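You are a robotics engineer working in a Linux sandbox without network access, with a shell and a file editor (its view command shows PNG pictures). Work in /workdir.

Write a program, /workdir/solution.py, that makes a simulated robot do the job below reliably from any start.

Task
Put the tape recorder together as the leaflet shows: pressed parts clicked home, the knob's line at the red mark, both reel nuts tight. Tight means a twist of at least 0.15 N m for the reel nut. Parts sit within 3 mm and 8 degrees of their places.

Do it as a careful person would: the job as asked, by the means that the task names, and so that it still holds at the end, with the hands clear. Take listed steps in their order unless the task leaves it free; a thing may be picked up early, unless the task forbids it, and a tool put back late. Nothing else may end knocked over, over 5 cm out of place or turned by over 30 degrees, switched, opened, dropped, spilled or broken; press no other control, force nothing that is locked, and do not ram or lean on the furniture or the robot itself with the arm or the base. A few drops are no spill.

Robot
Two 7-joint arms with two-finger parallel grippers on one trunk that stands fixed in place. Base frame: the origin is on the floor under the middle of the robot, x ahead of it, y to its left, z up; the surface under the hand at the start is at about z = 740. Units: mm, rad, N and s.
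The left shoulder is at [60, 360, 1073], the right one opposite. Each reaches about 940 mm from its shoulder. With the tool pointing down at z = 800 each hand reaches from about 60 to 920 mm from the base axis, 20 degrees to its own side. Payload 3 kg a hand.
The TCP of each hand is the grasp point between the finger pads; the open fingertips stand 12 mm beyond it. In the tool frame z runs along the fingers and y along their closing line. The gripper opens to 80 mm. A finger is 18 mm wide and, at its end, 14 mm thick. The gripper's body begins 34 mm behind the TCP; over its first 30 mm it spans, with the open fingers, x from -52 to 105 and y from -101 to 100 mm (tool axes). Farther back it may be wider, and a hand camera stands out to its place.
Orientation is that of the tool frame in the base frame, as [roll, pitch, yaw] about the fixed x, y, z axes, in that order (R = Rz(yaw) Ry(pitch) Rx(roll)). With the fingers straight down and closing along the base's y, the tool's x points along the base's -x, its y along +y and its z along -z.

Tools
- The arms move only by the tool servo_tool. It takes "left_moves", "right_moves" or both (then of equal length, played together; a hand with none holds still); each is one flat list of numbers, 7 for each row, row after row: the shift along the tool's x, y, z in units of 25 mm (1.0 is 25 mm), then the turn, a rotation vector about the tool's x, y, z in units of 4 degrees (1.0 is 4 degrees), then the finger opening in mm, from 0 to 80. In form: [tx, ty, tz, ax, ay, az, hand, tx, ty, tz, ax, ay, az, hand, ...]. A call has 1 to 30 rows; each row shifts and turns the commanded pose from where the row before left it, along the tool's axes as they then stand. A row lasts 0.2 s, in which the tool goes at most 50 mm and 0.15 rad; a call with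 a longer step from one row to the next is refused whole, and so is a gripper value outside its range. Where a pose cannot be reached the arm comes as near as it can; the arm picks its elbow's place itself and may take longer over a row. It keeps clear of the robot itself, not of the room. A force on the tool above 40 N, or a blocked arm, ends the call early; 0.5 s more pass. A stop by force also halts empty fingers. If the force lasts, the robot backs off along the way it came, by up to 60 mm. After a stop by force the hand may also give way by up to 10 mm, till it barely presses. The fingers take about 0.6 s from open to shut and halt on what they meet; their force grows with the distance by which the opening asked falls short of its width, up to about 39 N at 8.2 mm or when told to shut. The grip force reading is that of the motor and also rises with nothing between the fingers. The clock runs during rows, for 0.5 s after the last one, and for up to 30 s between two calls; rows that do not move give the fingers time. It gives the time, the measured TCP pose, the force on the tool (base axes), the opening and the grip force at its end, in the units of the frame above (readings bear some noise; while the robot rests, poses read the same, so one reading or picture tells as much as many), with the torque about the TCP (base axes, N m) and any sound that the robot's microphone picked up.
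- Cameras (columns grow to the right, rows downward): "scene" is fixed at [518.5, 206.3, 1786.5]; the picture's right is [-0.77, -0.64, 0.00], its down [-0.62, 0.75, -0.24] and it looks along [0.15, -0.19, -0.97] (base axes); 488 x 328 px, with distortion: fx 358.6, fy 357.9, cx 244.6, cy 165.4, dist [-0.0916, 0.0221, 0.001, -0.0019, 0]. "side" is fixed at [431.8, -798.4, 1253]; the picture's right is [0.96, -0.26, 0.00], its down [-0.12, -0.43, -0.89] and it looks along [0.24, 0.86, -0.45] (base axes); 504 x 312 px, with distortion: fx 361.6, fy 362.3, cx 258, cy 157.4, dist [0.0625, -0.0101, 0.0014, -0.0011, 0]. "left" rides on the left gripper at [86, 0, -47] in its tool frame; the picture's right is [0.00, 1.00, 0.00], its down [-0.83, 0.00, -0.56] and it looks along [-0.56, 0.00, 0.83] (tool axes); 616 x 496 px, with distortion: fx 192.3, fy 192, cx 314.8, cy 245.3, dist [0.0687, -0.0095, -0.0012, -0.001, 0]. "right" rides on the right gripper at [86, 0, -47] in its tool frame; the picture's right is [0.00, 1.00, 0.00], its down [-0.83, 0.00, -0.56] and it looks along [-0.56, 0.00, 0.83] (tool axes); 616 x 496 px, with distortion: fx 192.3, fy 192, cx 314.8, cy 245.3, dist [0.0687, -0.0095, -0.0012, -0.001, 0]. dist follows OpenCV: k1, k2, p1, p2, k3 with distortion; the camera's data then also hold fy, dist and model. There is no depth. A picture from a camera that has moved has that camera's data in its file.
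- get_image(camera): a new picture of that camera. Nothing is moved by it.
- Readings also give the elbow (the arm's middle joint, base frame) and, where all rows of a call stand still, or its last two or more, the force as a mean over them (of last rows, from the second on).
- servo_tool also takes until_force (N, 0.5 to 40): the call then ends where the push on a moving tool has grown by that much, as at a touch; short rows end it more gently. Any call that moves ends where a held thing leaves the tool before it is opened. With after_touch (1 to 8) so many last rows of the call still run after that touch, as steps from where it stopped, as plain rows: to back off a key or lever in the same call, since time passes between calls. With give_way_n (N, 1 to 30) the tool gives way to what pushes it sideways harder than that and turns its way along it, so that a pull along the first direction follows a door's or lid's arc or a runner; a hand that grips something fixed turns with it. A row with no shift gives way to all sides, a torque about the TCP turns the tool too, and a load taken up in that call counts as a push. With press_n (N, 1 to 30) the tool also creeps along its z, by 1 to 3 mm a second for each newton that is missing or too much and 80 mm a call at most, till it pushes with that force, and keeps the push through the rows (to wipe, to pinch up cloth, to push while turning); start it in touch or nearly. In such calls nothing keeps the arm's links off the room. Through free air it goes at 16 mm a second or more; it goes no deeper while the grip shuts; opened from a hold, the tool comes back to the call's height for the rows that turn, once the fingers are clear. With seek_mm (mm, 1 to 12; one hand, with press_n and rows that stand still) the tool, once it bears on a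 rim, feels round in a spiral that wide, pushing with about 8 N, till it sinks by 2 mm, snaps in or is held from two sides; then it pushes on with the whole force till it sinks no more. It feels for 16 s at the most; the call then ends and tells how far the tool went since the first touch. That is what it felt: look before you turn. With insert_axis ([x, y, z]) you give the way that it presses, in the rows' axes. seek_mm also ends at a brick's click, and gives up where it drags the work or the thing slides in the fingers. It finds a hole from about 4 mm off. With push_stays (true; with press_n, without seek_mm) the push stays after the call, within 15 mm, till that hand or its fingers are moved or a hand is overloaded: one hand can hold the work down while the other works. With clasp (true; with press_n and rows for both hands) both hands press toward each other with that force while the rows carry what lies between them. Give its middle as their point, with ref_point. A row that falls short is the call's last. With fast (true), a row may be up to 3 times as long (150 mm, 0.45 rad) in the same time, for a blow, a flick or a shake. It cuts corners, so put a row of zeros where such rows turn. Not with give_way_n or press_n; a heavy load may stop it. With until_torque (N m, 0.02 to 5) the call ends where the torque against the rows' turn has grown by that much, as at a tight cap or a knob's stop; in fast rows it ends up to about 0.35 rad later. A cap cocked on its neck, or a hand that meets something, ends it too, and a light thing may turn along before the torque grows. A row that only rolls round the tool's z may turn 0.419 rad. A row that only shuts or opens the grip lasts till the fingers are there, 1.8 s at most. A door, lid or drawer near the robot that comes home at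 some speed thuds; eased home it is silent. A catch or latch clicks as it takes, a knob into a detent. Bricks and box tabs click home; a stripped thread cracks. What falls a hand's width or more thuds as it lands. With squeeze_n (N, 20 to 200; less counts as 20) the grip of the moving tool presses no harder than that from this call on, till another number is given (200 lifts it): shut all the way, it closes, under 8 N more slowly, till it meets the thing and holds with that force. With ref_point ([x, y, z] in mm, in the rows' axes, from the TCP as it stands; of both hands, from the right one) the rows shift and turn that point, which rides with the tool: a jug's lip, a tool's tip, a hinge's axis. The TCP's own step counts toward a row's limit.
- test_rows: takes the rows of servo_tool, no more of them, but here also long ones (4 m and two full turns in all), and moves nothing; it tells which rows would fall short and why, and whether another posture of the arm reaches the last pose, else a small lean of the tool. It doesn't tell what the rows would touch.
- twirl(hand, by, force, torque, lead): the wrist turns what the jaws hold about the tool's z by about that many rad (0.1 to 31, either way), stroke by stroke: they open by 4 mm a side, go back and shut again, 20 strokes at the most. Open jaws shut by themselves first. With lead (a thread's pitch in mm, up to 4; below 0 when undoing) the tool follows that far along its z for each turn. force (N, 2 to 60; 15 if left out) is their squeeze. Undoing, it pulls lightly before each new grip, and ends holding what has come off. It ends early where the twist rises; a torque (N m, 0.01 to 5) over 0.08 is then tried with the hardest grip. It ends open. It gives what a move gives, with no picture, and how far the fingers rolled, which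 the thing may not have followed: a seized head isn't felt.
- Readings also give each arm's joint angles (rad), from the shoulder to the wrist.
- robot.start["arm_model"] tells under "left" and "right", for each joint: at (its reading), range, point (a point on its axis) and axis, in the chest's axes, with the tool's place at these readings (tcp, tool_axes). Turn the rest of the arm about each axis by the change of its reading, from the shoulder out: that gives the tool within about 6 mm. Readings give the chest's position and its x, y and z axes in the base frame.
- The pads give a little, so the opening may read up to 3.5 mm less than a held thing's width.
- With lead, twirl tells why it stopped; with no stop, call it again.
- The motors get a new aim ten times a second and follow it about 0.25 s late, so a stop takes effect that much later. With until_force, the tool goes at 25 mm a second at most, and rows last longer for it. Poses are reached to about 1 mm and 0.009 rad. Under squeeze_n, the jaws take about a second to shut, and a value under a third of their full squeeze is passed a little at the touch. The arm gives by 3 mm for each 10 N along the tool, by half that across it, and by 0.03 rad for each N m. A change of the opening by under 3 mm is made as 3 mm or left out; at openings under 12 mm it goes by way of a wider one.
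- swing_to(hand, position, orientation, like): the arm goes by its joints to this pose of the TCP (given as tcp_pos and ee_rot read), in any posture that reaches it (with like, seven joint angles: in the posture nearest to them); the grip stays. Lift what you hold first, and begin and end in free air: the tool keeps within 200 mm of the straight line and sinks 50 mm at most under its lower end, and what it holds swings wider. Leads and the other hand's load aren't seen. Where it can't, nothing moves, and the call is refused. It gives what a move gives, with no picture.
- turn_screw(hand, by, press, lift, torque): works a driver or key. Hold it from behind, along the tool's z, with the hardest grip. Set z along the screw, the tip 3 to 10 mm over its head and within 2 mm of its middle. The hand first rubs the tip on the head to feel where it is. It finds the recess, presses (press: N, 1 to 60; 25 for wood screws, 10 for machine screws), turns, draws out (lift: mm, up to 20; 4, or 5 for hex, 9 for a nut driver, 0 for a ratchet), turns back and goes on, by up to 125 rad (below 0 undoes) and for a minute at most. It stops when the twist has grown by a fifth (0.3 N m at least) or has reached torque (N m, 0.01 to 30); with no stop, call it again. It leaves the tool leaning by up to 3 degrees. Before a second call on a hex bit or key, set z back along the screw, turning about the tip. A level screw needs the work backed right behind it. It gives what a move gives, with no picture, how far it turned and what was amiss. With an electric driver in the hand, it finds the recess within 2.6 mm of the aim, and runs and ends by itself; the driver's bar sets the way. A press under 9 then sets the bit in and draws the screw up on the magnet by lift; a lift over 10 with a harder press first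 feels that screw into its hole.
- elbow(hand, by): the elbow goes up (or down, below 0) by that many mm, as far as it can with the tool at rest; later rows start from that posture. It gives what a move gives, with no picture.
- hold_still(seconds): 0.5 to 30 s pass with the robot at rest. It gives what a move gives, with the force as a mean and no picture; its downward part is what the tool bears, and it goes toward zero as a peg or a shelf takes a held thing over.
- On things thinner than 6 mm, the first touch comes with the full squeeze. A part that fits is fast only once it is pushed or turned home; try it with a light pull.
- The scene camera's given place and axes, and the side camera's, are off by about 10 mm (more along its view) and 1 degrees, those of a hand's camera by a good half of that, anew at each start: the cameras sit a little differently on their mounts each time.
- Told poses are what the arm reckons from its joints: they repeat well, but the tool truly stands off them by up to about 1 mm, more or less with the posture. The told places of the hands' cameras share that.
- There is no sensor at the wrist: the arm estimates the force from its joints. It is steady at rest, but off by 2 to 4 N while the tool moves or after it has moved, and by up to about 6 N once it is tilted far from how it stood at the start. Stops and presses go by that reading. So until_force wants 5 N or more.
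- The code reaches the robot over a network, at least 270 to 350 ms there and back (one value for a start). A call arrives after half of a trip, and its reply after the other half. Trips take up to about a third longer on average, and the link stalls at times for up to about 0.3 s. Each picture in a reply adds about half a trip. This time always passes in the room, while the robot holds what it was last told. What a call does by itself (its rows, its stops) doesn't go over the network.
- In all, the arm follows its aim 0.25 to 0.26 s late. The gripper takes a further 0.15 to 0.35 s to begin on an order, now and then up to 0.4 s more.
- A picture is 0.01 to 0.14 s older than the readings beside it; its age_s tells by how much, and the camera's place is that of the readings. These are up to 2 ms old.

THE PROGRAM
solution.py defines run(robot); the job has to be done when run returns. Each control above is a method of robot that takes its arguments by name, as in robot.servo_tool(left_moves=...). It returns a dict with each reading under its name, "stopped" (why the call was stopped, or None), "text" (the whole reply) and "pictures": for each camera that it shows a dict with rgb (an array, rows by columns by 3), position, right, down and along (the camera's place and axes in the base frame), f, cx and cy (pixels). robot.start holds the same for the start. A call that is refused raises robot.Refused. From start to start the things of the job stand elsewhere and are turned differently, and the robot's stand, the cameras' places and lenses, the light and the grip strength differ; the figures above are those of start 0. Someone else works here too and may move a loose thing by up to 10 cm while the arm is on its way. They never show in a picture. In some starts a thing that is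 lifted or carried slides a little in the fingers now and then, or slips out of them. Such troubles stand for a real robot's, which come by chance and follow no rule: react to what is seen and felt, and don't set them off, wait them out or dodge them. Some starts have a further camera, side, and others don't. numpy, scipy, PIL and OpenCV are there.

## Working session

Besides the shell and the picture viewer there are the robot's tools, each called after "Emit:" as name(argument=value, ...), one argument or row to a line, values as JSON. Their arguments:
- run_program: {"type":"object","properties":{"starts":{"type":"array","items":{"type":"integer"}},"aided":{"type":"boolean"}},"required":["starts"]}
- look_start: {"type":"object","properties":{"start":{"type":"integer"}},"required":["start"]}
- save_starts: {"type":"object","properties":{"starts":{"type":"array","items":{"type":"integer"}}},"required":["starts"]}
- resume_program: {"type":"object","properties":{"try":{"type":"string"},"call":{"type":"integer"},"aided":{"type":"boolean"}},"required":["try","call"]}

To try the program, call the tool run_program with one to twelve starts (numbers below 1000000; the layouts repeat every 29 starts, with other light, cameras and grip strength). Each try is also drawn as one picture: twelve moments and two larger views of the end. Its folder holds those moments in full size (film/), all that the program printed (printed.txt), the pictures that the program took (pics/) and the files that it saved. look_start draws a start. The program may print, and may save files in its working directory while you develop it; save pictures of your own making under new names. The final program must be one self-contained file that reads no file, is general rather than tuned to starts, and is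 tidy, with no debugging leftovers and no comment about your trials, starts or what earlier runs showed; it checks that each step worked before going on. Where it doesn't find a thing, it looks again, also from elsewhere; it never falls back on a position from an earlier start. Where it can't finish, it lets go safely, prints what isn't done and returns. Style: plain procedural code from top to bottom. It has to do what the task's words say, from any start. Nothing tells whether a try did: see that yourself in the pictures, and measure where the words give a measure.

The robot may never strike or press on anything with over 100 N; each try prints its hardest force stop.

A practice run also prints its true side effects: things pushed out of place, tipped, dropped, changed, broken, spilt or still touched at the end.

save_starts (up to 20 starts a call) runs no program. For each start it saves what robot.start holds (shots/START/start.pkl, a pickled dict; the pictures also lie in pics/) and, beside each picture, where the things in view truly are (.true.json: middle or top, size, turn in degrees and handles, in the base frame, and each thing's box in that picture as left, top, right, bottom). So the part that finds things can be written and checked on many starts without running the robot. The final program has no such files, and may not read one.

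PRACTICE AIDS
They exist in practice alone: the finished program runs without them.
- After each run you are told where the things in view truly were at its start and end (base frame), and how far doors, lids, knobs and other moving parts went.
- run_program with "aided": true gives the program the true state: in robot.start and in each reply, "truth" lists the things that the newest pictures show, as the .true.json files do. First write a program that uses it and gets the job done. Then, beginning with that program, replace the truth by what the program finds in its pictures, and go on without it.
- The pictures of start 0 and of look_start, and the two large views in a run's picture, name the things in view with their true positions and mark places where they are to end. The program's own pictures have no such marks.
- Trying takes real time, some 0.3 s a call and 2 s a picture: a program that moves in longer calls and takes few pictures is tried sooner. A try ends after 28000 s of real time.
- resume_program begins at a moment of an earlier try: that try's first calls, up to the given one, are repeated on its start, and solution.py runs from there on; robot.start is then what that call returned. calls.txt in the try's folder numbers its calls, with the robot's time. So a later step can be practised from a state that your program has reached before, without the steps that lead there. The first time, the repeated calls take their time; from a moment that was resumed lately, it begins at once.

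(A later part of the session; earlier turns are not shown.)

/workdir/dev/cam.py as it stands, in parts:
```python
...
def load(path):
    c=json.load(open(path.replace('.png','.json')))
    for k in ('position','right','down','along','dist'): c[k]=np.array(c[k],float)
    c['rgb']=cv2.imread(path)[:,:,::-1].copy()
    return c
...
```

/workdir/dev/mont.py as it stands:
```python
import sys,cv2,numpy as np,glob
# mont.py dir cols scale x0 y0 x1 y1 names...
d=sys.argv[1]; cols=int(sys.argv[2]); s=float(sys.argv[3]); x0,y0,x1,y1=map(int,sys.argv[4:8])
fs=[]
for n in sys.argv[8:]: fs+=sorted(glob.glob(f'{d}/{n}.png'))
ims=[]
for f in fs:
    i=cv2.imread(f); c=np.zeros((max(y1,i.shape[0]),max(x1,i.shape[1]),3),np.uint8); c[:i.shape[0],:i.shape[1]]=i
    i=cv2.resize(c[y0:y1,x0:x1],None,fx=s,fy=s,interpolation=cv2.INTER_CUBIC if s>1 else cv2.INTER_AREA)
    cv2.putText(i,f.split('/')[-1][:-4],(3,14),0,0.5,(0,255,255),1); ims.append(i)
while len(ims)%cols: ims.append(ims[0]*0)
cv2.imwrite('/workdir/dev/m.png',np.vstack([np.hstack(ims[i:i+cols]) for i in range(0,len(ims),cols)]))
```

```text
start 22: the program ran to its end; ended at 30 s after 25 calls; force stops 0; side effects: none; picture: runs/017_start22/film.png
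truly, at the start (base frame, mm): tape recorder middle [867.0, 68.0, 792.0], turned -93.0 degrees; reel platter middle [644.0, 194.0, 745.0], turned 92.0 degrees; full reel middle [776.0, -223.0, 746.0], turned 71.0 degrees; guide roller middle [636.0, 355.0, 747.0], turned -129.0 degrees; reel platter middle [650.0, 116.0, 745.0], turned 13.0 degrees; empty reel middle [785.0, 326.0, 746.0], turned -91.0 degrees; guide roller middle [624.0, -43.0, 747.0], turned -44.0 degrees; pinch roller middle [683.0, 358.0, 747.0], turned 156.0 degrees; reel nut middle [645.0, 298.0, 748.0], turned -121.0 degrees; reel nut middle [592.0, -247.0, 748.0], turned -101.0 degrees; roller cap middle [606.0, 24.0, 746.0], turned 171.0 degrees; roller cap middle [809.0, -114.0, 746.0], turned 97.0 degrees; roller cap middle [632.0, -189.0, 746.0], turned -128.0 degrees; head block middle [581.0, 404.0, 749.0], turned 164.0 degrees; head cover middle [683.0, -12.0, 752.0], turned -31.0 degrees; speed knob middle [574.0, -63.0, 748.0], turned -40.0 degrees
truly, at the end (base frame, mm): tape recorder middle [867.0, 68.0, 792.0], turned -93.0 degrees; reel platter middle [644.0, 194.0, 745.0], turned 92.0 degrees; full reel middle [776.0, -223.0, 746.0], turned 71.0 degrees; guide roller middle [636.0, 355.0, 747.0], turned -129.0 degrees; reel platter middle [650.0, 116.0, 745.0], turned 13.0 degrees; empty reel middle [785.0, 326.0, 746.0], turned -91.0 degrees; guide roller middle [624.0, -43.0, 747.0], turned -44.0 degrees; pinch roller middle [683.0, 358.0, 747.0], turned 156.0 degrees; reel nut middle [645.0, 298.0, 748.0], turned -121.0 degrees; reel nut middle [592.0, -247.0, 748.0], turned -101.0 degrees; roller cap middle [606.0, 24.0, 746.0], turned 171.0 degrees; roller cap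 middle [809.0, -114.0, 746.0], turned 97.0 degrees; roller cap middle [632.0, -189.0, 746.0], turned -128.0 degrees; head block middle [581.0, 404.0, 749.0], turned 164.0 degrees; head cover middle [683.0, -12.0, 752.0], turned -31.0 degrees; speed knob middle [574.0, -63.0, 748.0], turned -40.0 degrees
m and 0.0 rad; no clear posture reaches the last pose from here)', 'left hand would fall short': 'row 2 (row 2: the arm is stretched; short by 75.0 mm and 0.0 rad; no clear posture reaches the last pose from here)', 'truth': [{'name': 'tape recorder', 'centre': [867.0, 68.0, 792.0], 'size': [290.0, 220.0, 104.0], 'yaw': -93.0, 'tilt': 0, 'foot_top_z': [740.0, 844.0]}, {'name': 'reel platter', 'centre': [644.0, 194.0, 745.0], 'size': [54.0, 54.0, 10.0], 'yaw': 92.0, 'tilt': 0, 'foot_top_z': [740.0, 750.0]}, {'name': 'full reel', 'centre': [776.0, -223.0, 746.0], 'size': [126.0, 126.0, 12.0], 'yaw': 71.0, 'tilt': 0, 'foot_top_z': [740.0, 751.0]}, {'name': 'guide roller', 'centre': [636.0, 355.0, 747.0], 'size': [18.0, 17.0, 14.0], 'yaw': -129.0, 'tilt': 0, 'foot_top_z': [740.0, 754.0]}, {'name': 'reel platter', 'centre': [650.0, 116.0, 745.0], 'size': [54.0, 54.0, 10.0], 'yaw': 13.0, 'tilt': 0, 'foot_top_z': [740.0, 750.0]}, {'name': 'empty reel', 'centre': [785.0, 326.0, 746.0], 'size': [126.0, 126.0, 12.0], 'yaw': -91.0, 'tilt': 0, 'foot_top_z': [740.0, 751.0]}, {'name': 'guide roller', 'centre': [624.0, -43.0, 747.0], 'size': [18.0, 17.0, 14.0], 'yaw': -44.0, 'tilt': 0, 'foot_top_z': [740.0, 754.0]}, {'name': 'pinch roller', 'centre': [683.0, 358.0, 747.0], 'size': [28.0, 28.0, 14.0], 'yaw': 156.0, 'tilt': 0, 'foot_top_z': [740.0, 754.0]}, {'name': 'reel nut', 'centre': [645.0, 298.0, 748.0], 'size': [26.0, 26.0, 16.0], 'yaw': -121.0, 'tilt': 0, 'foot_top_z': [740.0, 756.0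]}, {'name': 'reel nut', 'centre': [592.0, -247.0, 748.0], 'size': [26.0, 26.0, 16.0], 'yaw': -101.0, 'tilt': 0, 'foot_top_z': [740.0, 756.0]}, {'name': 'roller cap', 'centre': [606.0, 24.0, 746.0], 'size': [14.0, 14.0, 12.0], 'yaw': 171.0, 'tilt': 0, 'foot_top_z': [740.0, 751.0]}, {'name': 'roller cap', 'centre': [809.0, -114.0, 746.0], 'size': [14.0, 14.0, 12.0], 'yaw': 97.0, 'tilt': 0, 'foot_top_z': [740.0, 751.0]}, {'name': 'roller cap', 'centre': [632.0, -189.0, 746.0], 'size': [14.0, 14.0, 12.0], 'yaw': -128.0, 'tilt': 0, 'foot_top_z': [740.0, 751.0]}, {'name': 'head block', 'centre': [581.0, 404.0, 749.0], 'size': [48.0, 22.0, 19.0], 'yaw': 164.0, 'tilt': 0, 'foot_top_z': [740.0, 759.0]}, {'name': 'head cover', 'centre': [683.0, -12.0, 752.0], 'size': [55.0, 29.0, 24.0], 'yaw': -31.0, 'tilt': 0, 'foot_top_z': [740.0, 764.0]}, {'name': 'speed knob', 'centre': [574.0, -63.0, 748.0], 'size': [22.0, 22.0, 16.0], 'yaw': -40.0, 'tilt': 0, 'foot_top_z': [740.0, 756.0]}], 'pictures': {}}

start 25: the program ran to its end; ended at 31 s after 25 calls; force stops 0; side effects: none; picture: runs/017_start25/film.png
truly, at the start (base frame, mm): tape recorder middle [880.0, 72.0, 792.0], turned -92.0 degrees; reel platter middle [674.0, 178.0, 745.0], turned 75.0 degrees; full reel middle [861.0, -204.0, 746.0], turned -43.0 degrees; guide roller middle [722.0, 117.0, 747.0], turned -1.0 degrees; reel platter middle [608.0, 56.0, 745.0], turned 7.0 degrees; empty reel middle [775.0, 300.0, 746.0], turned -88.0 degrees; guide roller middle [827.0, 405.0, 747.0], turned -141.0 degrees; pinch roller middle [568.0, 135.0, 747.0], turned -135.0 degrees; reel nut middle [676.0, 306.0, 748.0], turned 178.0 degrees; reel nut middle [693.0, -240.0, 748.0], turned -16.0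 degrees; roller cap middle [573.0, -53.0, 746.0], turned -117.0 degrees; roller cap middle [689.0, 119.0, 746.0], turned -103.0 degrees; roller cap middle [733.0, 77.0, 746.0], turned -55.0 degrees; head block middle [653.0, -34.0, 749.0], turned -143.0 degrees; head cover middle [687.0, -144.0, 752.0], turned 15.0 degrees; speed knob middle [602.0, -173.0, 748.0], turned -88.0 degrees
truly, at the end (base frame, mm): tape recorder middle [880.0, 72.0, 792.0], turned -92.0 degrees; reel platter middle [674.0, 178.0, 745.0], turned 75.0 degrees; full reel middle [861.0, -204.0, 746.0], turned -43.0 degrees; guide roller middle [722.0, 117.0, 747.0], turned -1.0 degrees; reel platter middle [608.0, 56.0, 745.0], turned 7.0 degrees; empty reel middle [775.0, 300.0, 746.0], turned -88.0 degrees; guide roller middle [827.0, 405.0, 747.0], turned -141.0 degrees; pinch roller middle [568.0, 135.0, 747.0], turned -135.0 degrees; reel nut middle [676.0, 306.0, 748.0], turned 178.0 degrees; reel nut middle [693.0, -240.0, 748.0], turned -16.0 degrees; roller cap middle [573.0, -53.0, 746.0], turned -117.0 degrees; roller cap middle [689.0, 119.0, 746.0], turned -103.0 degrees; roller cap middle [733.0, 77.0, 746.0], turned -55.0 degrees; head block middle [653.0, -34.0, 749.0], turned -143.0 degrees; head cover middle [687.0, -144.0, 752.0], turned 15.0 degrees; speed knob middle [602.0, -173.0, 748.0], turned -88.0 degrees
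mm and 0.0 rad; no clear posture reaches the last pose from here)', 'left hand would fall short': 'row 2 (row 2: the arm is stretched; short by 75.0 mm and 0.0 rad; no clear posture reaches the last pose from here)', 'truth': [{'name': 'tape recorder', 'centre': [880.0, 72.0, 792.0], 'size': [290.0, 220.0, 104.0], 'yaw': -92.0, 'tilt': 0, 'foot_top_z': [740.0, 844.0]}, {'name': 'reel platter', 'centre': [674.0, 178.0, 745.0], 'size': [54.0, 54.0, 10.0], 'yaw': 75.0, 'tilt': 0, 'foot_top_z': [740.0, 750.0]}, {'name': 'full reel', 'centre': [861.0, -204.0, 746.0], 'size': [126.0, 126.0, 12.0], 'yaw': -43.0, 'tilt': 0, 'foot_top_z': [740.0, 751.0]}, {'name': 'guide roller', 'centre': [722.0, 117.0, 747.0], 'size': [18.0, 17.0, 14.0], 'yaw': -1.0, 'tilt': 0, 'foot_top_z': [740.0, 754.0]}, {'name': 'reel platter', 'centre': [608.0, 56.0, 745.0], 'size': [54.0, 54.0, 10.0], 'yaw': 7.0, 'tilt': 0, 'foot_top_z': [740.0, 750.0]}, {'name': 'empty reel', 'centre': [775.0, 300.0, 746.0], 'size': [126.0, 126.0, 12.0], 'yaw': -88.0, 'tilt': 0, 'foot_top_z': [740.0, 751.0]}, {'name': 'guide roller', 'centre': [827.0, 405.0, 747.0], 'size': [18.0, 17.0, 14.0], 'yaw': -141.0, 'tilt': 0, 'foot_top_z': [740.0, 754.0]}, {'name': 'pinch roller', 'centre': [568.0, 135.0, 747.0], 'size': [28.0, 28.0, 14.0], 'yaw': -135.0, 'tilt': 0, 'foot_top_z': [740.0, 754.0]}, {'name': 'reel nut', 'centre': [676.0, 306.0, 748.0], 'size': [26.0, 26.0, 16.0], 'yaw': 178.0, 'tilt': 0, 'foot_top_z': [740.0, 756.0]}, {'name': 'reel nut', 'centre': [693.0, -240.0, 748.0], 'size': [26.0, 26.0, 16.0], 'yaw': -16.0, 'tilt': 0, 'foot_top_z': [740.0, 756.0]}, {'name': 'roller cap', 'centre': [573.0, -53.0, 746.0], 'size': [14.0, 14.0, 12.0], 'yaw': -117.0, 'tilt': 0, 'foot_top_z': [740.0, 751.0]}, {'name': 'roller cap',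 'centre': [689.0, 119.0, 746.0], 'size': [14.0, 14.0, 12.0], 'yaw': -103.0, 'tilt': 0, 'foot_top_z': [740.0, 751.0]}, {'name': 'roller cap', 'centre': [733.0, 77.0, 746.0], 'size': [14.0, 14.0, 12.0], 'yaw': -55.0, 'tilt': 0, 'foot_top_z': [740.0, 751.0]}, {'name': 'head block', 'centre': [653.0, -34.0, 749.0], 'size': [48.0, 22.0, 19.0], 'yaw': -143.0, 'tilt': 0, 'foot_top_z': [740.0, 759.0]}, {'name': 'head cover', 'centre': [687.0, -144.0, 752.0], 'size': [55.0, 29.0, 24.0], 'yaw': 15.0, 'tilt': 0, 'foot_top_z': [740.0, 764.0]}, {'name': 'speed knob', 'centre': [602.0, -173.0, 748.0], 'size': [22.0, 22.0, 16.0], 'yaw': -88.0, 'tilt': 0, 'foot_top_z': [740.0, 756.0]}], 'pictures': {}}

start 26: the program ran to its end; ended at 30 s after 25 calls; force stops 0; side effects: none; picture: runs/017_start26/film.png
truly, at the start (base frame, mm): tape recorder middle [872.0, -93.0, 792.0], turned -95.0 degrees; reel platter middle [589.0, -13.0, 745.0], turned -32.0 degrees; full reel middle [795.0, -375.0, 746.0], turned -105.0 degrees; guide roller middle [658.0, -15.0, 747.0], turned -147.0 degrees; reel platter middle [692.0, -188.0, 745.0], turned -107.0 degrees; empty reel middle [803.0, 178.0, 746.0], turned -88.0 degrees; guide roller middle [564.0, 133.0, 747.0], turned -35.0 degrees; pinch roller middle [669.0, 75.0, 747.0], turned -33.0 degrees; reel nut middle [636.0, 137.0, 748.0], turned -106.0 degrees; reel nut middle [667.0, -418.0, 748.0], turned 148.0 degrees; roller cap middle [608.0, -435.0, 746.0], turned -120.0 degrees; roller cap middle [629.0, -230.0, 746.0], turned -122.0 degrees; roller cap middle [617.0, -379.0, 746.0], turned 45.0 degrees; head block middle [714.0, -51.0, 749.0], turned -78.0 degrees; head cover middle [642.0, -283.0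, 752.0], turned 159.0 degrees; speed knob middle [575.0, -165.0, 748.0], turned -107.0 degrees
truly, at the end (base frame, mm): tape recorder middle [872.0, -93.0, 792.0], turned -95.0 degrees; reel platter middle [589.0, -13.0, 745.0], turned -32.0 degrees; full reel middle [795.0, -375.0, 746.0], turned -105.0 degrees; guide roller middle [658.0, -15.0, 747.0], turned -147.0 degrees; reel platter middle [692.0, -188.0, 745.0], turned -107.0 degrees; empty reel middle [803.0, 178.0, 746.0], turned -88.0 degrees; guide roller middle [564.0, 133.0, 747.0], turned -35.0 degrees; pinch roller middle [669.0, 75.0, 747.0], turned -33.0 degrees; reel nut middle [636.0, 137.0, 748.0], turned -106.0 degrees; reel nut middle [667.0, -418.0, 748.0], turned 148.0 degrees; roller cap middle [608.0, -435.0, 746.0], turned -120.0 degrees; roller cap middle [629.0, -230.0, 746.0], turned -122.0 degrees; roller cap middle [617.0, -379.0, 746.0], turned 45.0 degrees; head block middle [714.0, -51.0, 749.0], turned -78.0 degrees; head cover middle [642.0, -283.0, 752.0], turned 159.0 degrees; speed knob middle [575.0, -165.0, 748.0], turned -107.0 degrees
ad; no clear posture reaches the last pose from here)', 'left hand would fall short': 'row 2 (row 2: the arm is stretched; short by 99.0 mm and 0.0 rad; no clear posture reaches the last pose from here)', 'truth': [{'name': 'tape recorder', 'centre': [872.0, -93.0, 792.0], 'size': [290.0, 220.0, 104.0], 'yaw': -95.0, 'tilt': 0, 'foot_top_z': [740.0, 844.0]}, {'name': 'reel platter', 'centre': [589.0, -13.0, 745.0], 'size': [54.0, 54.0, 10.0], 'yaw': -32.0, 'tilt': 0, 'foot_top_z': [740.0, 750.0]}, {'name': 'full reel', 'centre': [795.0, -375.0, 746.0], 'size': [126.0, 126.0, 12.0], 'yaw': -105.0, 'tilt': 0, 'foot_top_z': [740.0, 751.0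]}, {'name': 'guide roller', 'centre': [658.0, -15.0, 747.0], 'size': [18.0, 17.0, 14.0], 'yaw': -147.0, 'tilt': 0, 'foot_top_z': [740.0, 754.0]}, {'name': 'reel platter', 'centre': [692.0, -188.0, 745.0], 'size': [54.0, 54.0, 10.0], 'yaw': -107.0, 'tilt': 0, 'foot_top_z': [740.0, 750.0]}, {'name': 'empty reel', 'centre': [803.0, 178.0, 746.0], 'size': [126.0, 126.0, 12.0], 'yaw': -88.0, 'tilt': 0, 'foot_top_z': [740.0, 751.0]}, {'name': 'guide roller', 'centre': [564.0, 133.0, 747.0], 'size': [18.0, 17.0, 14.0], 'yaw': -35.0, 'tilt': 0, 'foot_top_z': [740.0, 754.0]}, {'name': 'pinch roller', 'centre': [669.0, 75.0, 747.0], 'size': [28.0, 28.0, 14.0], 'yaw': -33.0, 'tilt': 0, 'foot_top_z': [740.0, 754.0]}, {'name': 'reel nut', 'centre': [636.0, 137.0, 748.0], 'size': [26.0, 26.0, 16.0], 'yaw': -106.0, 'tilt': 0, 'foot_top_z': [740.0, 756.0]}, {'name': 'reel nut', 'centre': [667.0, -418.0, 748.0], 'size': [26.0, 26.0, 16.0], 'yaw': 148.0, 'tilt': 0, 'foot_top_z': [740.0, 756.0]}, {'name': 'roller cap', 'centre': [608.0, -435.0, 746.0], 'size': [14.0, 14.0, 12.0], 'yaw': -120.0, 'tilt': 0, 'foot_top_z': [740.0, 751.0]}, {'name': 'roller cap', 'centre': [629.0, -230.0, 746.0], 'size': [14.0, 14.0, 12.0], 'yaw': -122.0, 'tilt': 0, 'foot_top_z': [740.0, 751.0]}, {'name': 'roller cap', 'centre': [617.0, -379.0, 746.0], 'size': [14.0, 14.0, 12.0], 'yaw': 45.0, 'tilt': 0, 'foot_top_z': [740.0, 751.0]}, {'name': 'head block', 'centre': [714.0, -51.0, 749.0], 'size': [48.0, 22.0, 19.0], 'yaw': -78.0, 'tilt': 0, 'foot_top_z': [740.0, 759.0]}, {'name': 'head cover', 'centre': [642.0, -283.0, 752.0], 'size': [55.0, 29.0, 24.0], 'yaw': 159.0, 'tilt': 0, 'foot_top_z': [740.0, 764.0]}, {'name': 'speed knob', 'centre': [575.0, -165.0, 748.0], 'size': [22.0, 22.0, 16.0], 'yaw': -107.0, 'tilt':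 0, 'foot_top_z': [740.0, 756.0]}], 'pictures': {}}

start 27: the program ran to its end; ended at 29 s after 25 calls; force stops 0; side effects: none; picture: runs/017_start27/film.png
truly, at the start (base frame, mm): tape recorder middle [873.0, -44.0, 792.0], turned -89.0 degrees; reel platter middle [579.0, -4.0, 745.0], turned -83.0 degrees; full reel middle [936.0, -319.0, 746.0], turned -154.0 degrees; guide roller middle [659.0, 231.0, 747.0], turned -13.0 degrees; reel platter middle [603.0, -314.0, 745.0], turned -169.0 degrees; empty reel middle [832.0, 220.0, 746.0], turned -179.0 degrees; guide roller middle [694.0, 188.0, 747.0], turned 164.0 degrees; pinch roller middle [608.0, 211.0, 747.0], turned 50.0 degrees; reel nut middle [721.0, 245.0, 748.0], turned -60.0 degrees; reel nut middle [759.0, -262.0, 748.0], turned -180.0 degrees; roller cap middle [583.0, 71.0, 746.0], turned 147.0 degrees; roller cap middle [723.0, -386.0, 746.0], turned -59.0 degrees; roller cap middle [799.0, -351.0, 746.0], turned -86.0 degrees; head block middle [707.0, 105.0, 749.0], turned 95.0 degrees; head cover middle [658.0, -199.0, 752.0], turned 140.0 degrees; speed knob middle [654.0, 11.0, 748.0], turned -92.0 degrees
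truly, at the end (base frame, mm): tape recorder middle [873.0, -44.0, 792.0], turned -89.0 degrees; reel platter middle [579.0, -4.0, 745.0], turned -83.0 degrees; full reel middle [936.0, -319.0, 746.0], turned -154.0 degrees; guide roller middle [659.0, 231.0, 747.0], turned -13.0 degrees; reel platter middle [603.0, -314.0, 745.0], turned -169.0 degrees; empty reel middle [832.0, 220.0, 746.0], turned -179.0 degrees; guide roller middle [694.0, 188.0, 747.0], turned 164.0 degrees; pinch roller middle [608.0, 211.0, 747.0], turned 50.0 degrees; reel nut middle [721.0, 245.0, 748.0], turned -60.0 degrees; reel nut middle [759.0, -262.0, 748.0], turned -180.0 degrees; roller cap middle [583.0, 71.0, 746.0], turned 147.0 degrees; roller cap middle [723.0, -386.0, 746.0], turned -59.0 degrees; roller cap middle [799.0, -351.0, 746.0], turned -86.0 degrees; head block middle [707.0, 105.0, 749.0], turned 95.0 degrees; head cover middle [658.0, -199.0, 752.0], turned 140.0 degrees; speed knob middle [654.0, 11.0, 748.0], turned -92.0 degrees
nd 0.0 rad; no clear posture reaches the last pose from here)', 'left hand would fall short': 'row 2 (row 2: the arm is stretched; short by 88.0 mm and 0.0 rad; no clear posture reaches the last pose from here)', 'truth': [{'name': 'tape recorder', 'centre': [873.0, -44.0, 792.0], 'size': [290.0, 220.0, 104.0], 'yaw': -89.0, 'tilt': 0, 'foot_top_z': [740.0, 844.0]}, {'name': 'reel platter', 'centre': [579.0, -4.0, 745.0], 'size': [54.0, 54.0, 10.0], 'yaw': -83.0, 'tilt': 0, 'foot_top_z': [740.0, 750.0]}, {'name': 'full reel', 'centre': [936.0, -319.0, 746.0], 'size': [126.0, 126.0, 12.0], 'yaw': -154.0, 'tilt': 0, 'foot_top_z': [740.0, 751.0]}, {'name': 'guide roller', 'centre': [659.0, 231.0, 747.0], 'size': [18.0, 17.0, 14.0], 'yaw':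 -13.0, 'tilt': 0, 'foot_top_z': [740.0, 754.0]}, {'name': 'reel platter', 'centre': [603.0, -314.0, 745.0], 'size': [54.0, 54.0, 10.0], 'yaw': -169.0, 'tilt': 0, 'foot_top_z': [740.0, 750.0]}, {'name': 'empty reel', 'centre': [832.0, 220.0, 746.0], 'size': [126.0, 126.0, 12.0], 'yaw': -179.0, 'tilt': 0, 'foot_top_z': [740.0, 751.0]}, {'name': 'guide roller', 'centre': [694.0, 188.0, 747.0], 'size': [18.0, 17.0, 14.0], 'yaw': 164.0, 'tilt': 0, 'foot_top_z': [740.0, 754.0]}, {'name': 'pinch roller', 'centre': [608.0, 211.0, 747.0], 'size': [28.0, 28.0, 14.0], 'yaw': 50.0, 'tilt': 0, 'foot_top_z': [740.0, 754.0]}, {'name': 'reel nut', 'centre': [721.0, 245.0, 748.0], 'size': [26.0, 26.0, 16.0], 'yaw': -60.0, 'tilt': 0, 'foot_top_z': [740.0, 756.0]}, {'name': 'reel nut', 'centre': [759.0, -262.0, 748.0], 'size': [26.0, 26.0, 16.0], 'yaw': -180.0, 'tilt': 0, 'foot_top_z': [740.0, 756.0]}, {'name': 'roller cap', 'centre': [583.0, 71.0, 746.0], 'size': [14.0, 14.0, 12.0], 'yaw': 147.0, 'tilt': 0, 'foot_top_z': [740.0, 751.0]}, {'name': 'roller cap', 'centre': [723.0, -386.0, 746.0], 'size': [14.0, 14.0, 12.0], 'yaw': -59.0, 'tilt': 0, 'foot_top_z': [740.0, 751.0]}, {'name': 'roller cap', 'centre': [799.0, -351.0, 746.0], 'size': [14.0, 14.0, 12.0], 'yaw': -86.0, 'tilt': 0, 'foot_top_z': [740.0, 751.0]}, {'name': 'head block', 'centre': [707.0, 105.0, 749.0], 'size': [48.0, 22.0, 19.0], 'yaw': 95.0, 'tilt': 0, 'foot_top_z': [740.0, 759.0]}, {'name': 'head cover', 'centre': [658.0, -199.0, 752.0], 'size': [55.0, 29.0, 24.0], 'yaw': 140.0, 'tilt': 0, 'foot_top_z': [740.0, 764.0]}, {'name': 'speed knob', 'centre': [654.0, 11.0, 748.0], 'size': [22.0, 22.0, 16.0], 'yaw': -92.0, 'tilt': 0, 'foot_top_z': [740.0, 756.0]}], 'pictures': {}}

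start 19: the program ran to its end; ended at 31 s after 25 calls; force stops 0; side effects: none; picture: runs/017_start19/film.png
truly, at the start (base frame, mm): tape recorder middle [899.0, 19.0, 792.0], turned -90.0 degrees; reel platter middle [631.0, 157.0, 745.0], turned -124.0 degrees; full reel middle [879.0, -252.0, 746.0], turned 7.0 degrees; guide roller middle [702.0, 210.0, 747.0], turned -31.0 degrees; reel platter middle [710.0, -174.0, 745.0], turned -94.0 degrees; empty reel middle [842.0, 249.0, 746.0], turned -1.0 degrees; guide roller middle [687.0, 32.0, 747.0], turned 33.0 degrees; pinch roller middle [705.0, 332.0, 747.0], turned 6.0 degrees; reel nut middle [702.0, 256.0, 748.0], turned 46.0 degrees; reel nut middle [588.0, -300.0, 748.0], turned 31.0 degrees; roller cap middle [760.0, -319.0, 746.0], turned 49.0 degrees; roller cap middle [671.0, -22.0, 746.0], turned 148.0 degrees; roller cap middle [697.0, -259.0, 746.0], turned 144.0 degrees; head block middle [713.0, -70.0, 749.0], turned 7.0 degrees; head cover middle [657.0, -82.0, 752.0], turned -88.0 degrees; speed knob middle [634.0, 44.0, 748.0], turned 113.0 degrees
truly, at the end (base frame, mm): tape recorder middle [899.0, 19.0, 792.0], turned -90.0 degrees; reel platter middle [631.0, 157.0, 745.0], turned -124.0 degrees; full reel middle [879.0, -252.0, 746.0], turned 7.0 degrees; guide roller middle [702.0, 210.0, 747.0], turned -31.0 degrees; reel platter middle [710.0, -174.0, 745.0], turned -94.0 degrees; empty reel middle [842.0, 249.0, 746.0], turned -1.0 degrees; guide roller middle [687.0, 32.0, 747.0], turned 33.0 degrees; pinch roller middle [705.0, 332.0, 747.0], turned 6.0 degrees; reel nut middle [702.0, 256.0, 748.0], turned 46.0 degrees; reel nut middle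 [588.0, -300.0, 748.0], turned 31.0 degrees; roller cap middle [760.0, -319.0, 746.0], turned 49.0 degrees; roller cap middle [671.0, -22.0, 746.0], turned 148.0 degrees; roller cap middle [697.0, -259.0, 746.0], turned 144.0 degrees; head block middle [713.0, -70.0, 749.0], turned 7.0 degrees; head cover middle [657.0, -82.0, 752.0], turned -88.0 degrees; speed knob middle [634.0, 44.0, 748.0], turned 113.0 degrees
 by 79.0 mm and 0.0 rad; no clear posture reaches the last pose from here)', 'left hand would fall short': 'row 2 (row 2: the arm is stretched; short by 79.0 mm and 0.0 rad; no clear posture reaches the last pose from here)', 'truth': [{'name': 'tape recorder', 'centre': [899.0, 19.0, 792.0], 'size': [290.0, 220.0, 104.0], 'yaw': -90.0, 'tilt': 0, 'foot_top_z': [740.0, 844.0]}, {'name': 'reel platter', 'centre': [631.0, 157.0, 745.0], 'size': [54.0, 54.0, 10.0], 'yaw': -124.0, 'tilt': 0, 'foot_top_z': [740.0, 750.0]}, {'name': 'full reel', 'centre': [879.0, -252.0, 746.0], 'size': [126.0, 126.0, 12.0], 'yaw': 7.0, 'tilt': 0, 'foot_top_z': [740.0, 751.0]}, {'name': 'guide roller', 'centre': [702.0, 210.0, 747.0], 'size': [18.0, 17.0, 14.0], 'yaw': -31.0, 'tilt': 0, 'foot_top_z': [740.0, 754.0]}, {'name': 'reel platter', 'centre': [710.0, -174.0, 745.0], 'size': [54.0, 54.0, 10.0], 'yaw': -94.0, 'tilt': 0, 'foot_top_z': [740.0, 750.0]}, {'name': 'empty reel', 'centre': [842.0, 249.0, 746.0], 'size': [126.0, 126.0, 12.0], 'yaw': -1.0, 'tilt': 0, 'foot_top_z': [740.0, 751.0]}, {'name': 'guide roller', 'centre': [687.0, 32.0, 747.0], 'size': [18.0, 17.0, 14.0], 'yaw': 33.0, 'tilt': 0, 'foot_top_z': [740.0, 754.0]}, {'name': 'pinch roller', 'centre': [705.0, 332.0, 747.0], 'size': [28.0, 28.0, 14.0], 'yaw': 6.0, 'tilt': 0, 'foot_top_z': [740.0, 754.0]}, {'name': 'reel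 nut', 'centre': [702.0, 256.0, 748.0], 'size': [26.0, 26.0, 16.0], 'yaw': 46.0, 'tilt': 0, 'foot_top_z': [740.0, 756.0]}, {'name': 'reel nut', 'centre': [588.0, -300.0, 748.0], 'size': [26.0, 26.0, 16.0], 'yaw': 31.0, 'tilt': 0, 'foot_top_z': [740.0, 756.0]}, {'name': 'roller cap', 'centre': [760.0, -319.0, 746.0], 'size': [14.0, 14.0, 12.0], 'yaw': 49.0, 'tilt': 0, 'foot_top_z': [740.0, 751.0]}, {'name': 'roller cap', 'centre': [671.0, -22.0, 746.0], 'size': [14.0, 14.0, 12.0], 'yaw': 148.0, 'tilt': 0, 'foot_top_z': [740.0, 751.0]}, {'name': 'roller cap', 'centre': [697.0, -259.0, 746.0], 'size': [14.0, 14.0, 12.0], 'yaw': 144.0, 'tilt': 0, 'foot_top_z': [740.0, 751.0]}, {'name': 'head block', 'centre': [713.0, -70.0, 749.0], 'size': [48.0, 22.0, 19.0], 'yaw': 7.0, 'tilt': 0, 'foot_top_z': [740.0, 759.0]}, {'name': 'head cover', 'centre': [657.0, -82.0, 752.0], 'size': [55.0, 29.0, 24.0], 'yaw': -88.0, 'tilt': 0, 'foot_top_z': [740.0, 764.0]}, {'name': 'speed knob', 'centre': [634.0, 44.0, 748.0], 'size': [22.0, 22.0, 16.0], 'yaw': 113.0, 'tilt': 0, 'foot_top_z': [740.0, 756.0]}], 'pictures': {}}
```

```bash
cd /workdir; ls runs; ls runs/017*; tail -4 runs/017*/printed.txt | cut -c1-900; grep -c "reach\|stopped in" runs/0[12][0-9]*/printed.txt
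```

```text
003_start0
004_start0
005_start0
006_start0
007_start0
008_start0
009_start0
010_start0
011_start0
012_start0
013_start0
014_start0
015_start0
016_start0
017_start1
017_start10
017_start19
017_start21
017_start22
017_start25
017_start26
017_start27
017_start3
017_start5
017_start7
017_start8
runs/017_start1:
calls.txt
film
film.png
log.pkl
pics
printed.txt
solution.py

runs/017_start10:
calls.txt
film
film.png
log.pkl
pics
printed.txt
solution.py

runs/017_start19:
calls.txt
film
film.png
log.pkl
pics
printed.txt
solution.py

runs/017_start21:
calls.txt
film
film.png
log.pkl
pics
printed.txt
solution.py

runs/017_start22:
calls.txt
film
film.png
log.pkl
pics
printed.txt
solution.py

runs/017_start25:
calls.txt
film
film.png
log.pkl
pics
printed.txt
solution.py

runs/017_start26:
calls.txt
film
film.png
log.pkl
pics
printed.txt
solution.py

runs/017_start27:
calls.txt
film
film.png
log.pkl
pics
printed.txt
solution.py

runs/017_start3:
calls.txt
film
film.png
log.pkl
pics
printed.txt
solution.py

runs/017_start5:
calls.txt
film
film.png
log.pkl
pics
printed.txt
solution.py

runs/017_start7:
calls.txt
film
film.png
log.pkl
pics
printed.txt
solution.py

runs/017_start8:
calls.txt
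film
film.png
log.pkl
pics
printed.txt
solution.py
runs/010_start0/printed.txt:1
runs/011_start0/printed.txt:0
runs/012_start0/printed.txt:4
runs/013_start0/printed.txt:0
runs/014_start0/printed.txt:3
runs/015_start0/printed.txt:6
runs/016_start0/printed.txt:6
runs/017_start1/printed.txt:1
runs/017_start10/printed.txt:1
runs/017_start19/printed.txt:1
runs/017_start21/printed.txt:1
runs/017_start22/printed.txt:1
runs/017_start25/printed.txt:1
runs/017_start26/printed.txt:1
runs/017_start27/printed.txt:1
runs/017_start3/printed.txt:1
runs/017_start5/printed.txt:1
runs/017_start7/printed.txt:1
runs/017_start8/printed.txt:1tail: option used in invalid context -- 4
```

```bash
cd /workdir && cat > dev/q.py <<'EOF'
import pickle,glob,numpy as np
from scipy.spatial.transform import Rotation as Rot
np.set_printoptions(precision=2,suppress=True,linewidth=200)
for d in sorted(glob.glob('runs/017_*'))[:5]:
    log=pickle.load(open(d+'/log.pkl','rb'))
    for h in ('left','right'):
        o=[];m=[];a=[]
        for e in log:
            r=e['r1']; p=np.array(r[h+'_tcp_pos']); R=Rot.from_euler('xyz',r[h+'_ee_rot']).as_matrix(); c=e[h]
            o.append(np.array(c['position'])-p-R@[86,0,-47.3]); m.append(p-e['r0'][h+'_tcp_pos']); a.append(R.T@c['along'])
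        print(d[-8:],h,'off',np.mean(o,0),np.std(o,0),'settle',np.abs(m).max(0),np.mean(a,0)*100,np.std(a,0)*100,c['f'],c['fy'],c['cx'],c['cy'],c['dist'][:2])
print(log[0]['left'].keys(), log[0]['r1'].keys())
EOF
python3 dev/q.py; python3 dev/mont.py runs/017_start22/pics 4 0.55 0 0 616 400 "00[1-9]_left" "0[12]?_left" "00[1-9]_right" "0[12]?_right"
```

```text
7_start1 left off [-0.07 -0.34  0.11] [0.18 0.21 0.21] settle [0.1 0.2 0.3] [-56.23  -0.02  82.69] [0.09 0.15 0.06] 192.3 192.0 314.8 245.3 [ 0.07 -0.01]
7_start1 right off [ 0.4  1.6 -0. ] [0.2  0.18 0.15] settle [0.1 0.4 0.4] [-56.24  -0.01  82.69] [0.15 0.11 0.1 ] 192.3 192.0 314.8 245.3 [ 0.07 -0.01]
_start10 left off [ 0.16 -0.3   0.26] [0.23 0.07 0.15] settle [0.1 0.3 0.2] [-56.24  -0.06  82.69] [0.06 0.06 0.04] 192.3 192.0 314.8 245.3 [ 0.07 -0.01]
_start10 right off [-0.95  1.13 -0.06] [0.15 0.07 0.12] settle [0.2 0.2 0.3] [-56.23  -0.07  82.7 ] [0.04 0.06 0.03] 192.3 192.0 314.8 245.3 [ 0.07 -0.01]
_start19 left off [0.21 0.22 0.26] [0.2  0.16 0.18] settle [0.2 0.2 0.2] [-56.21   0.08  82.71] [0.1  0.12 0.07] 192.3 192.0 314.8 245.3 [ 0.07 -0.01]
_start19 right off [ 0.32 -1.33 -0.07] [0.19 0.23 0.23] settle [0.1 0.3 0.2] [-56.25   0.11  82.68] [0.13 0.04 0.08] 192.3 192.0 314.8 245.3 [ 0.07 -0.01]
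_start21 left off [0.39 0.08 0.19] [0.25 0.19 0.17] settle [0.1 0.2 0.3] [-56.23  -0.02  82.7 ] [0.12 0.08 0.08] 192.3 192.0 314.8 245.3 [ 0.07 -0.01]
_start21 right off [-1.27 -1.32 -0.09] [0.26 0.24 0.11] settle [0.1 0.4 0.2] [-56.2   -0.02  82.71] [0.04 0.06 0.03] 192.3 192.0 314.8 245.3 [ 0.07 -0.01]
_start22 left off [ 0.41 -0.19  0.18] [0.17 0.17 0.08] settle [0.1 0.3 0.2] [-56.25  -0.01  82.68] [0.09 0.14 0.07] 192.3 192.0 314.8 245.3 [ 0.07 -0.01]
_start22 right off [-2.01 -0.12 -0.03] [0.13 0.16 0.08] settle [0.1 0.7 0.3] [-56.24   0.04  82.69] [0.08 0.11 0.06] 192.3 192.0 314.8 245.3 [ 0.07 -0.01]
dict_keys(['position', 'right', 'down', 'along', 'f', 'cx', 'cy', 'fy', 'dist', 'model', 'age_s']) dict_keys(['stopped', 'text', 'time', 'left_tcp_pos', 'left_ee_rot', 'left_force', 'left_mean force', 'left_ft_torque', 'left_grip_width', 'left_grip_force', 'left_joint angles', 'left_elbow', 'right_tcp_pos', 'right_ee_rot', 'right_force', 'right_mean force', 'right_ft_torque', 'right_grip_width', 'right_grip_force', 'right_joint angles', 'right_elbow', 'chest position', 'chest axes', 'truth', 'pictures'])
```

View /workdir/dev/m.png

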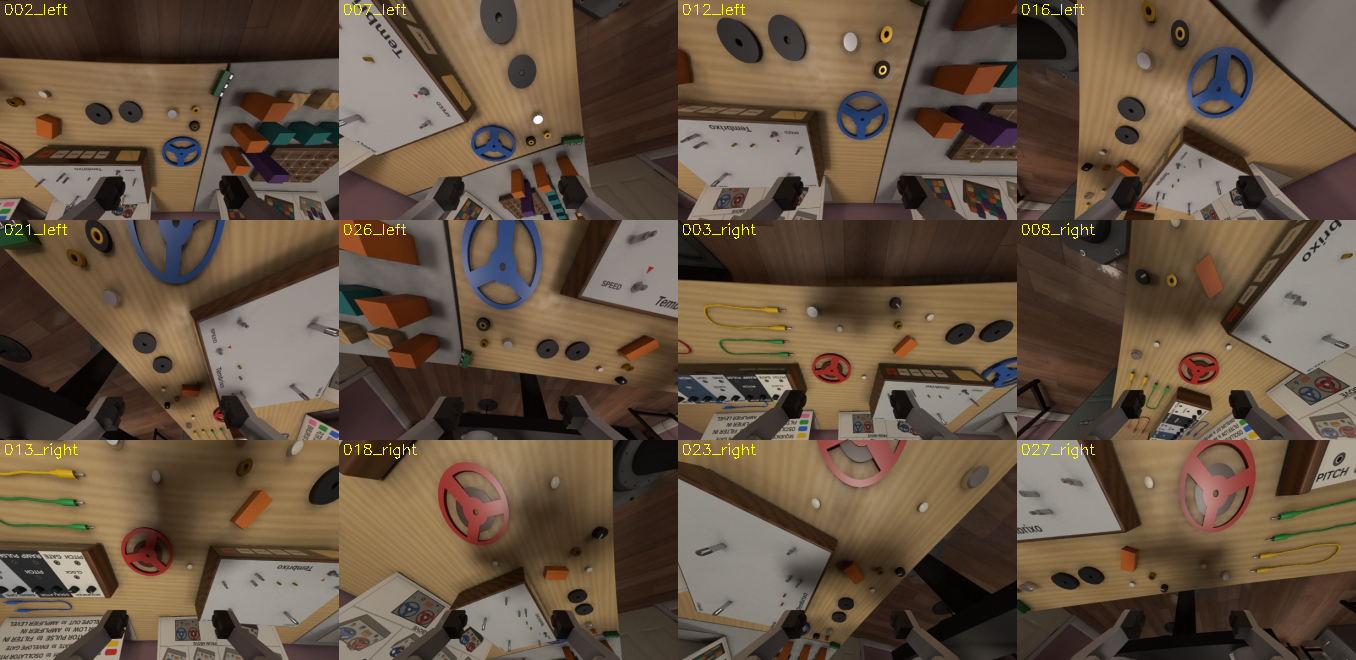

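```bash
mkdir -p /workdir/src && cd /workdir/src && cat > a_head.py <<'EOF'
"""Assembles the tape recorder. Lengths are in mm and angles in degrees unless a name says otherwise."""
import cv2
import numpy as np
from scipy import ndimage
from scipy.optimize import least_squares
from scipy.spatial.transform import Rotation

HANDS = ('left', 'right')
SIDE = {'left': 1, 'right': -1}
TABLE_Z = 740.0
DECK_Z = 812.0

# The deck's frame: u runs to the right as seen from its front, v to its back.
CASE = np.array([145.0, 110.0])
PLATE = np.array([140.0, 105.0])
SPINDLES = ((-72, 42), (72, 42))
GUIDE_POSTS = ((-118, -50), (118, -50))
PINCH_POST = (58, -74)
CAPSTAN = (58, -55)
BRASS_PINS = ((-28, -55), (4, -55))
HEAD_SITE = (-12, -58.2)
KNOB_SHAFT = (-78, -84)
RED_MARK = (-78, -66.6)

S = {}  # everything the program knows: readings, aims, camera corrections, deck, parts


def wrap(angle, near=0.0, period=360.0):
    return near + (angle - near + period / 2) % period - period / 2


def heading(angle):
    return np.array([np.cos(np.radians(angle)), np.sin(np.radians(angle))])


def bearing(vector):
    return np.degrees(np.arctan2(vector[1], vector[0]))


def turned(points, angle):
    c, s = heading(angle)
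    return np.asarray(points, float) @ np.array([[c, s], [-s, c]])


def at_height(xy, z):
    xy = np.asarray(xy, float)
    return np.concatenate([xy, np.broadcast_to(z, xy.shape[:-1])[..., None]], -1)


def from_deck(deck, uv):
    return deck[:2] + turned(uv, deck[2])


def to_deck(deck, xy):
    return turned(np.asarray(xy, float) - deck[:2], -deck[2])
EOF
cat > b_cam.py <<'EOF'


# ---------------------------------------------------------------- cameras

FINGER_ROW = 303  # picture rows below this one may show the hand itself


def make_view(hand, picture):
    """A picture with its told pose, its colours as logarithms and a channel in which the grey plate stands out."""
    rgb = cv2.GaussianBlur(picture['rgb'].astype(np.float32), (0, 0), 0.7)
    return dict(hand=hand, told=np.array(picture['position'], float),
                axes=np.array([picture['right'], picture['down'], picture['along']], float),
                K=np.array([[picture['f'], 0, picture['cx']], [0, picture['fy'], picture['cy']], [0, 0, 1]]),
                dist=np.array(picture['dist'], float), log=np.log(rgb + 6), grey=rgb[..., 2] - 0.5 * rgb[..., 0])


def camera_pose(view, mount=None):
    mount = S['mount'][view['hand']] if mount is None else mount
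    place = view['told'] - S['shift'][view['hand']] + mount[:3] @ view['axes']
    return place, Rotation.from_rotvec(mount[3:] / 100).as_matrix().T @ view['axes']


def project(view, points):
    """Pixels of points; those far outside the field of view get a place off the picture."""
    place, axes = camera_pose(view)
    q = (np.asarray(points, float) - place) @ axes.T
    ahead = q[..., 2] > 0.4 * np.linalg.norm(q, axis=-1)
    x, y = (np.where(ahead, q[..., i] / np.maximum(q[..., 2], 1e-6), -2.4) for i in (0, 1))
    k1, k2, p1, p2, k3 = view['dist']
    r2 = x * x + y * y
    scale = np.where(ahead, 1 + r2 * (k1 + r2 * (k2 + r2 * k3)), 1)
    bent = np.stack([x * scale + 2 * p1 * x * y + p2 * (r2 + 2 * x * x), y * scale + p1 * (r2 + 2 * y * y) + 2 * p2 * x * y], -1)
    return bent * np.diag(view['K'])[:2] + view['K'][:2, 2]


def sight_lines(view, pixels):
    flat = cv2.undistortPointsIter(np.asarray(pixels, float).reshape(-1, 1, 2), view['K'], view['dist'], None, None, (3, 40, 1e-8))
    return np.c_[flat.reshape(-1, 2), np.ones(len(flat))]


def in_sight(view, pixels, last_row=FINGER_ROW):
    return (pixels[..., 0] > 2) & (pixels[..., 0] < view['grey'].shape[1] - 3) & (pixels[..., 1] > 2) & (pixels[..., 1] < last_row)


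def sample(image, pixels):
    flat = pixels.reshape(-1, 2).astype(np.float32)
    flat = np.concatenate([flat, np.zeros((-len(flat) % 1000, 2), np.float32)]).reshape(-1, 1000, 2)
    values = cv2.remap(image, flat, None, cv2.INTER_LINEAR, borderMode=cv2.BORDER_REPLICATE)
    return values.reshape(-1, *image.shape[2:])[:pixels[..., 0].size].reshape(pixels.shape[:-1] + image.shape[2:])


def grid(low, high, step):
    return np.stack(np.meshgrid(*(np.arange(a, b + step / 2, step) for a, b in zip(low, high)), indexing='ij'), -1)


# ---------------------------------------------------------------- the deck

def search_deck(views):
    """Rough pose (x, y, heading of u, z) of the grey plate anywhere in front of the robot, or None."""
    step = 5.0
    cells = grid((400, -600), (1200, 600), step)
    total, count = np.zeros(cells.shape[:2], np.float32), np.zeros(cells.shape[:2], np.float32)
    for view in views:
        pixels = project(view, at_height(cells, DECK_Z))
        log = sample(view['log'], pixels)
        seen = in_sight(view, pixels)
        plate = (log[..., 0] - log[..., 2] < 0.3) & (np.ptp(log, axis=-1) < 0.3) & (log[..., 1] > np.log(55))
        total += seen * (2.0 * plate - 1)
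        count += seen
    evidence = total / (count + 0.5)
    best = (0.35, None)
    for angle in np.arange(-180, 0, 3.0):
        out = np.max(np.abs(turned(grid((-210, -210), (210, 210), step), -angle)) - PLATE, axis=-1)
        inside, border = out < -5, (out > 5) & (out < 30)
        score = cv2.filter2D(evidence, -1, (inside / inside.sum() - border / border.sum()).astype(np.float32) / 2)
        if score.max() > best[0]:
            best = (score.max(), np.r_[cells.reshape(-1, 2)[score.argmax()], angle, DECK_Z])
    return best[1]


def plate_edges(view, deck, reach):
    """Points of the plate's edges within reach pixels of where they should be: sight line, axis, side, pixels per mm."""
    found = []
    for axis in (0, 1):
        for side in (-1, 1):
            uv = np.zeros((int(PLATE[1 - axis] / 2) - 2, 2))
            uv[:, 1 - axis] = np.linspace(6 - PLATE[1 - axis], PLATE[1 - axis] - 6, len(uv))
            uv[:, axis] = side * PLATE[axis]
            here, along, out = (project(view, at_height(from_deck(deck, uv + d), deck[3]))
                                for d in (0, np.eye(2)[1 - axis], side * np.eye(2)[axis]))
            seen = in_sight(view, here) & in_sight(view, along) & in_sight(view, out)
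            if not seen.any():
                continue
            here, along, out = here[seen], (along - here)[seen], (out - here)[seen]
            normal = along[:, ::-1] * [1, -1] / np.linalg.norm(along, axis=1)[:, None]
            gain = (normal * out).sum(1)
            normal *= np.sign(gain)[:, None]
            steps = np.arange(-reach - 2, reach + 2.1, 0.25)
            profile = sample(view['grey'], here[:, None] + steps[:, None] * normal[:, None])
            fall = profile[:, :-8] - profile[:, 8:]
            peak = fall[:, 4:-4].argmax(1) + 4
            before, top, after = (fall[np.arange(len(peak)), peak + k] for k in (-3, 0, 3))
            good = (top > 10) & (top > before) & (top > after)
            if good.any():
                offset = steps[peak + 4] + 0.375 * (before - after) / np.minimum(before - 2 * top + after, -1e-6)
                lines = sight_lines(view, (here + offset[:, None] * normal)[good])
                found.append(np.c_[lines, np.tile([axis, side], (len(lines), 1)), np.abs(gain[good])])
    return np.concatenate(found) if found else np.zeros((0, 6))


def edge_errors(view, edges, deck, mount):
    place, axes = camera_pose(view, mount)
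    rays = edges[:, :3] @ axes
    uv = to_deck(deck, place[:2] + rays[:, :2] * ((deck[3] - place[2]) / rays[:, 2])[:, None])
    axis = edges[:, 3].astype(int)
    return (uv[np.arange(len(uv)), axis] * edges[:, 4] - PLATE[axis]) * edges[:, 5]


def calibrate(hand, sets, reaches):
    """Fits the camera's true seat on the hand to sets of (views, deck pose); gives the deck poses and the median error."""
    x = np.concatenate([S['mount'][hand]] + [deck for _, deck in sets])
    for reach in reaches:
        edges = [(6 + 4 * i, view, plate_edges(view, x[6 + 4 * i:10 + 4 * i], reach))
                 for i, (views, _) in enumerate(sets) for view in views]

        def errors(x):
            return np.concatenate([edge_errors(view, e, x[i:i + 4], x[:6]) for i, view, e in edges] + [x[:6] / 30])

        fit = least_squares(errors, x, loss='cauchy', f_scale=max(0.4, reach / 8))
        x = fit.x
        S['mount'][hand] = x[:6]
    return x[6:].reshape(-1, 4), np.median(np.abs(fit.fun))


def fit_deck(views, deck, reaches):
    """Refines a deck pose; gives None unless edges of both directions bear it out."""
    for reach in reaches:
        edges = [(view, plate_edges(view, deck, reach)) for view in views]

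        def errors(x, start=deck):
            return np.concatenate([edge_errors(view, e, x, None) for view, e in edges] + [(x - start) * [0.02, 0.02, 0.05, 1.0]])

        fit = least_squares(errors, deck, loss='cauchy', f_scale=max(0.4, reach / 8))
        deck = fit.x
    axis = np.concatenate([e[:, 3] for _, e in edges])[np.abs(fit.fun[:-4]) < 0.6]
    return deck if min((axis == 0).sum(), (axis == 1).sum()) >= 15 else None
EOF
cat > ../dev/off.py <<'EOF'
import sys,glob,json,pickle,time,re
sys.path.insert(0,'/workdir/dev')
def source(*names):
    g={}
    exec(compile(''.join(open(f).read() for f in sorted(glob.glob('/workdir/src/[a-z]_*.py')) if not names or f.split('/')[-1][0] in names),'sol','exec'),g); return g
import numpy as np, cv2
from scipy.spatial.transform import Rotation
np.set_printoptions(precision=2,suppress=True,linewidth=200)
def picture(f):
    c=json.load(open(f[:-4]+'.json')); c['rgb']=cv2.imread(f)[:,:,::-1].copy(); return c
def truth(n):
    th={}
    for f in glob.glob(f'/workdir/shots/{n%29}/pics/*.true.json'):
        for t in json.load(open(f))['things']: th[(t['name'],tuple(t['centre']))]=t
    return list(th.values())
def survey_set(G,d):
    S=G['S']; log=pickle.load(open(d+'/log.pkl','rb')); S['mount']={h:np.zeros(6) for h in G['HANDS']}; S['shift']={}
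    V={}
    for h in G['HANDS']:
        S['shift'][h]=np.mean([np.array(e[h]['position'])-e['r1'][h+'_tcp_pos']-Rotation.from_euler('xyz',e['r1'][h+'_ee_rot']).as_matrix()@[86,0,-47.3] for e in log],0)
        V[h]=[G['make_view'](h,picture(f)) for f in sorted(glob.glob(d+f'/pics/*_{h}.png'))]
    return V,truth(int(d.split('start')[-1]))
EOF
cat > ../dev/v1.py <<'EOF'
from off import *
G=source('a','b'); S=G['S']; out={}
for d in sorted(glob.glob('/workdir/runs/017_*')):
    V,T=survey_set(G,d); t=[t for t in T if t['name']=='tape recorder'][0]; t0=time.time()
    deck=G['search_deck'](V['left'][:2]+V['right'][:2]); print(d[-8:],t['centre'],t['yaw'],'coarse',deck)
    ds={}
    for h in V:
        q,e=G['calibrate'](h,[(V[h],deck)],(18,8,3,2)); ds[h]=q[0]; print('   ',h,S['mount'][h],q[0],'err %.2f'%e,'t %.1f'%(time.time()-t0))
    out[d]=(dict(S['mount']),ds)
pickle.dump(out,open('/workdir/dev/cal017.pkl','wb'))
EOF
cd ../dev && python3 v1.py
```

```text
7_start1 [883.0, 26.0, 792.0] -97.0 coarse NoneTraceback (most recent call last):
  File "/workdir/dev/v1.py", line 8, in <module>
    q,e=G['calibrate'](h,[(V[h],deck)],(18,8,3,2)); ds[h]=q[0]; print('   ',h,S['mount'][h],q[0],'err %.2f'%e,'t %.1f'%(time.time()-t0))
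        ~~~~~~~~~~~~~~^^^^^^^^^^^^^^^^^^^^^^^^^^^^
  File "sol", line 176, in calibrate
ValueError: all the input arrays must have same number of dimensions, but the array at index 0 has 1 dimension(s) and the array at index 1 has 0 dimension(s)
```

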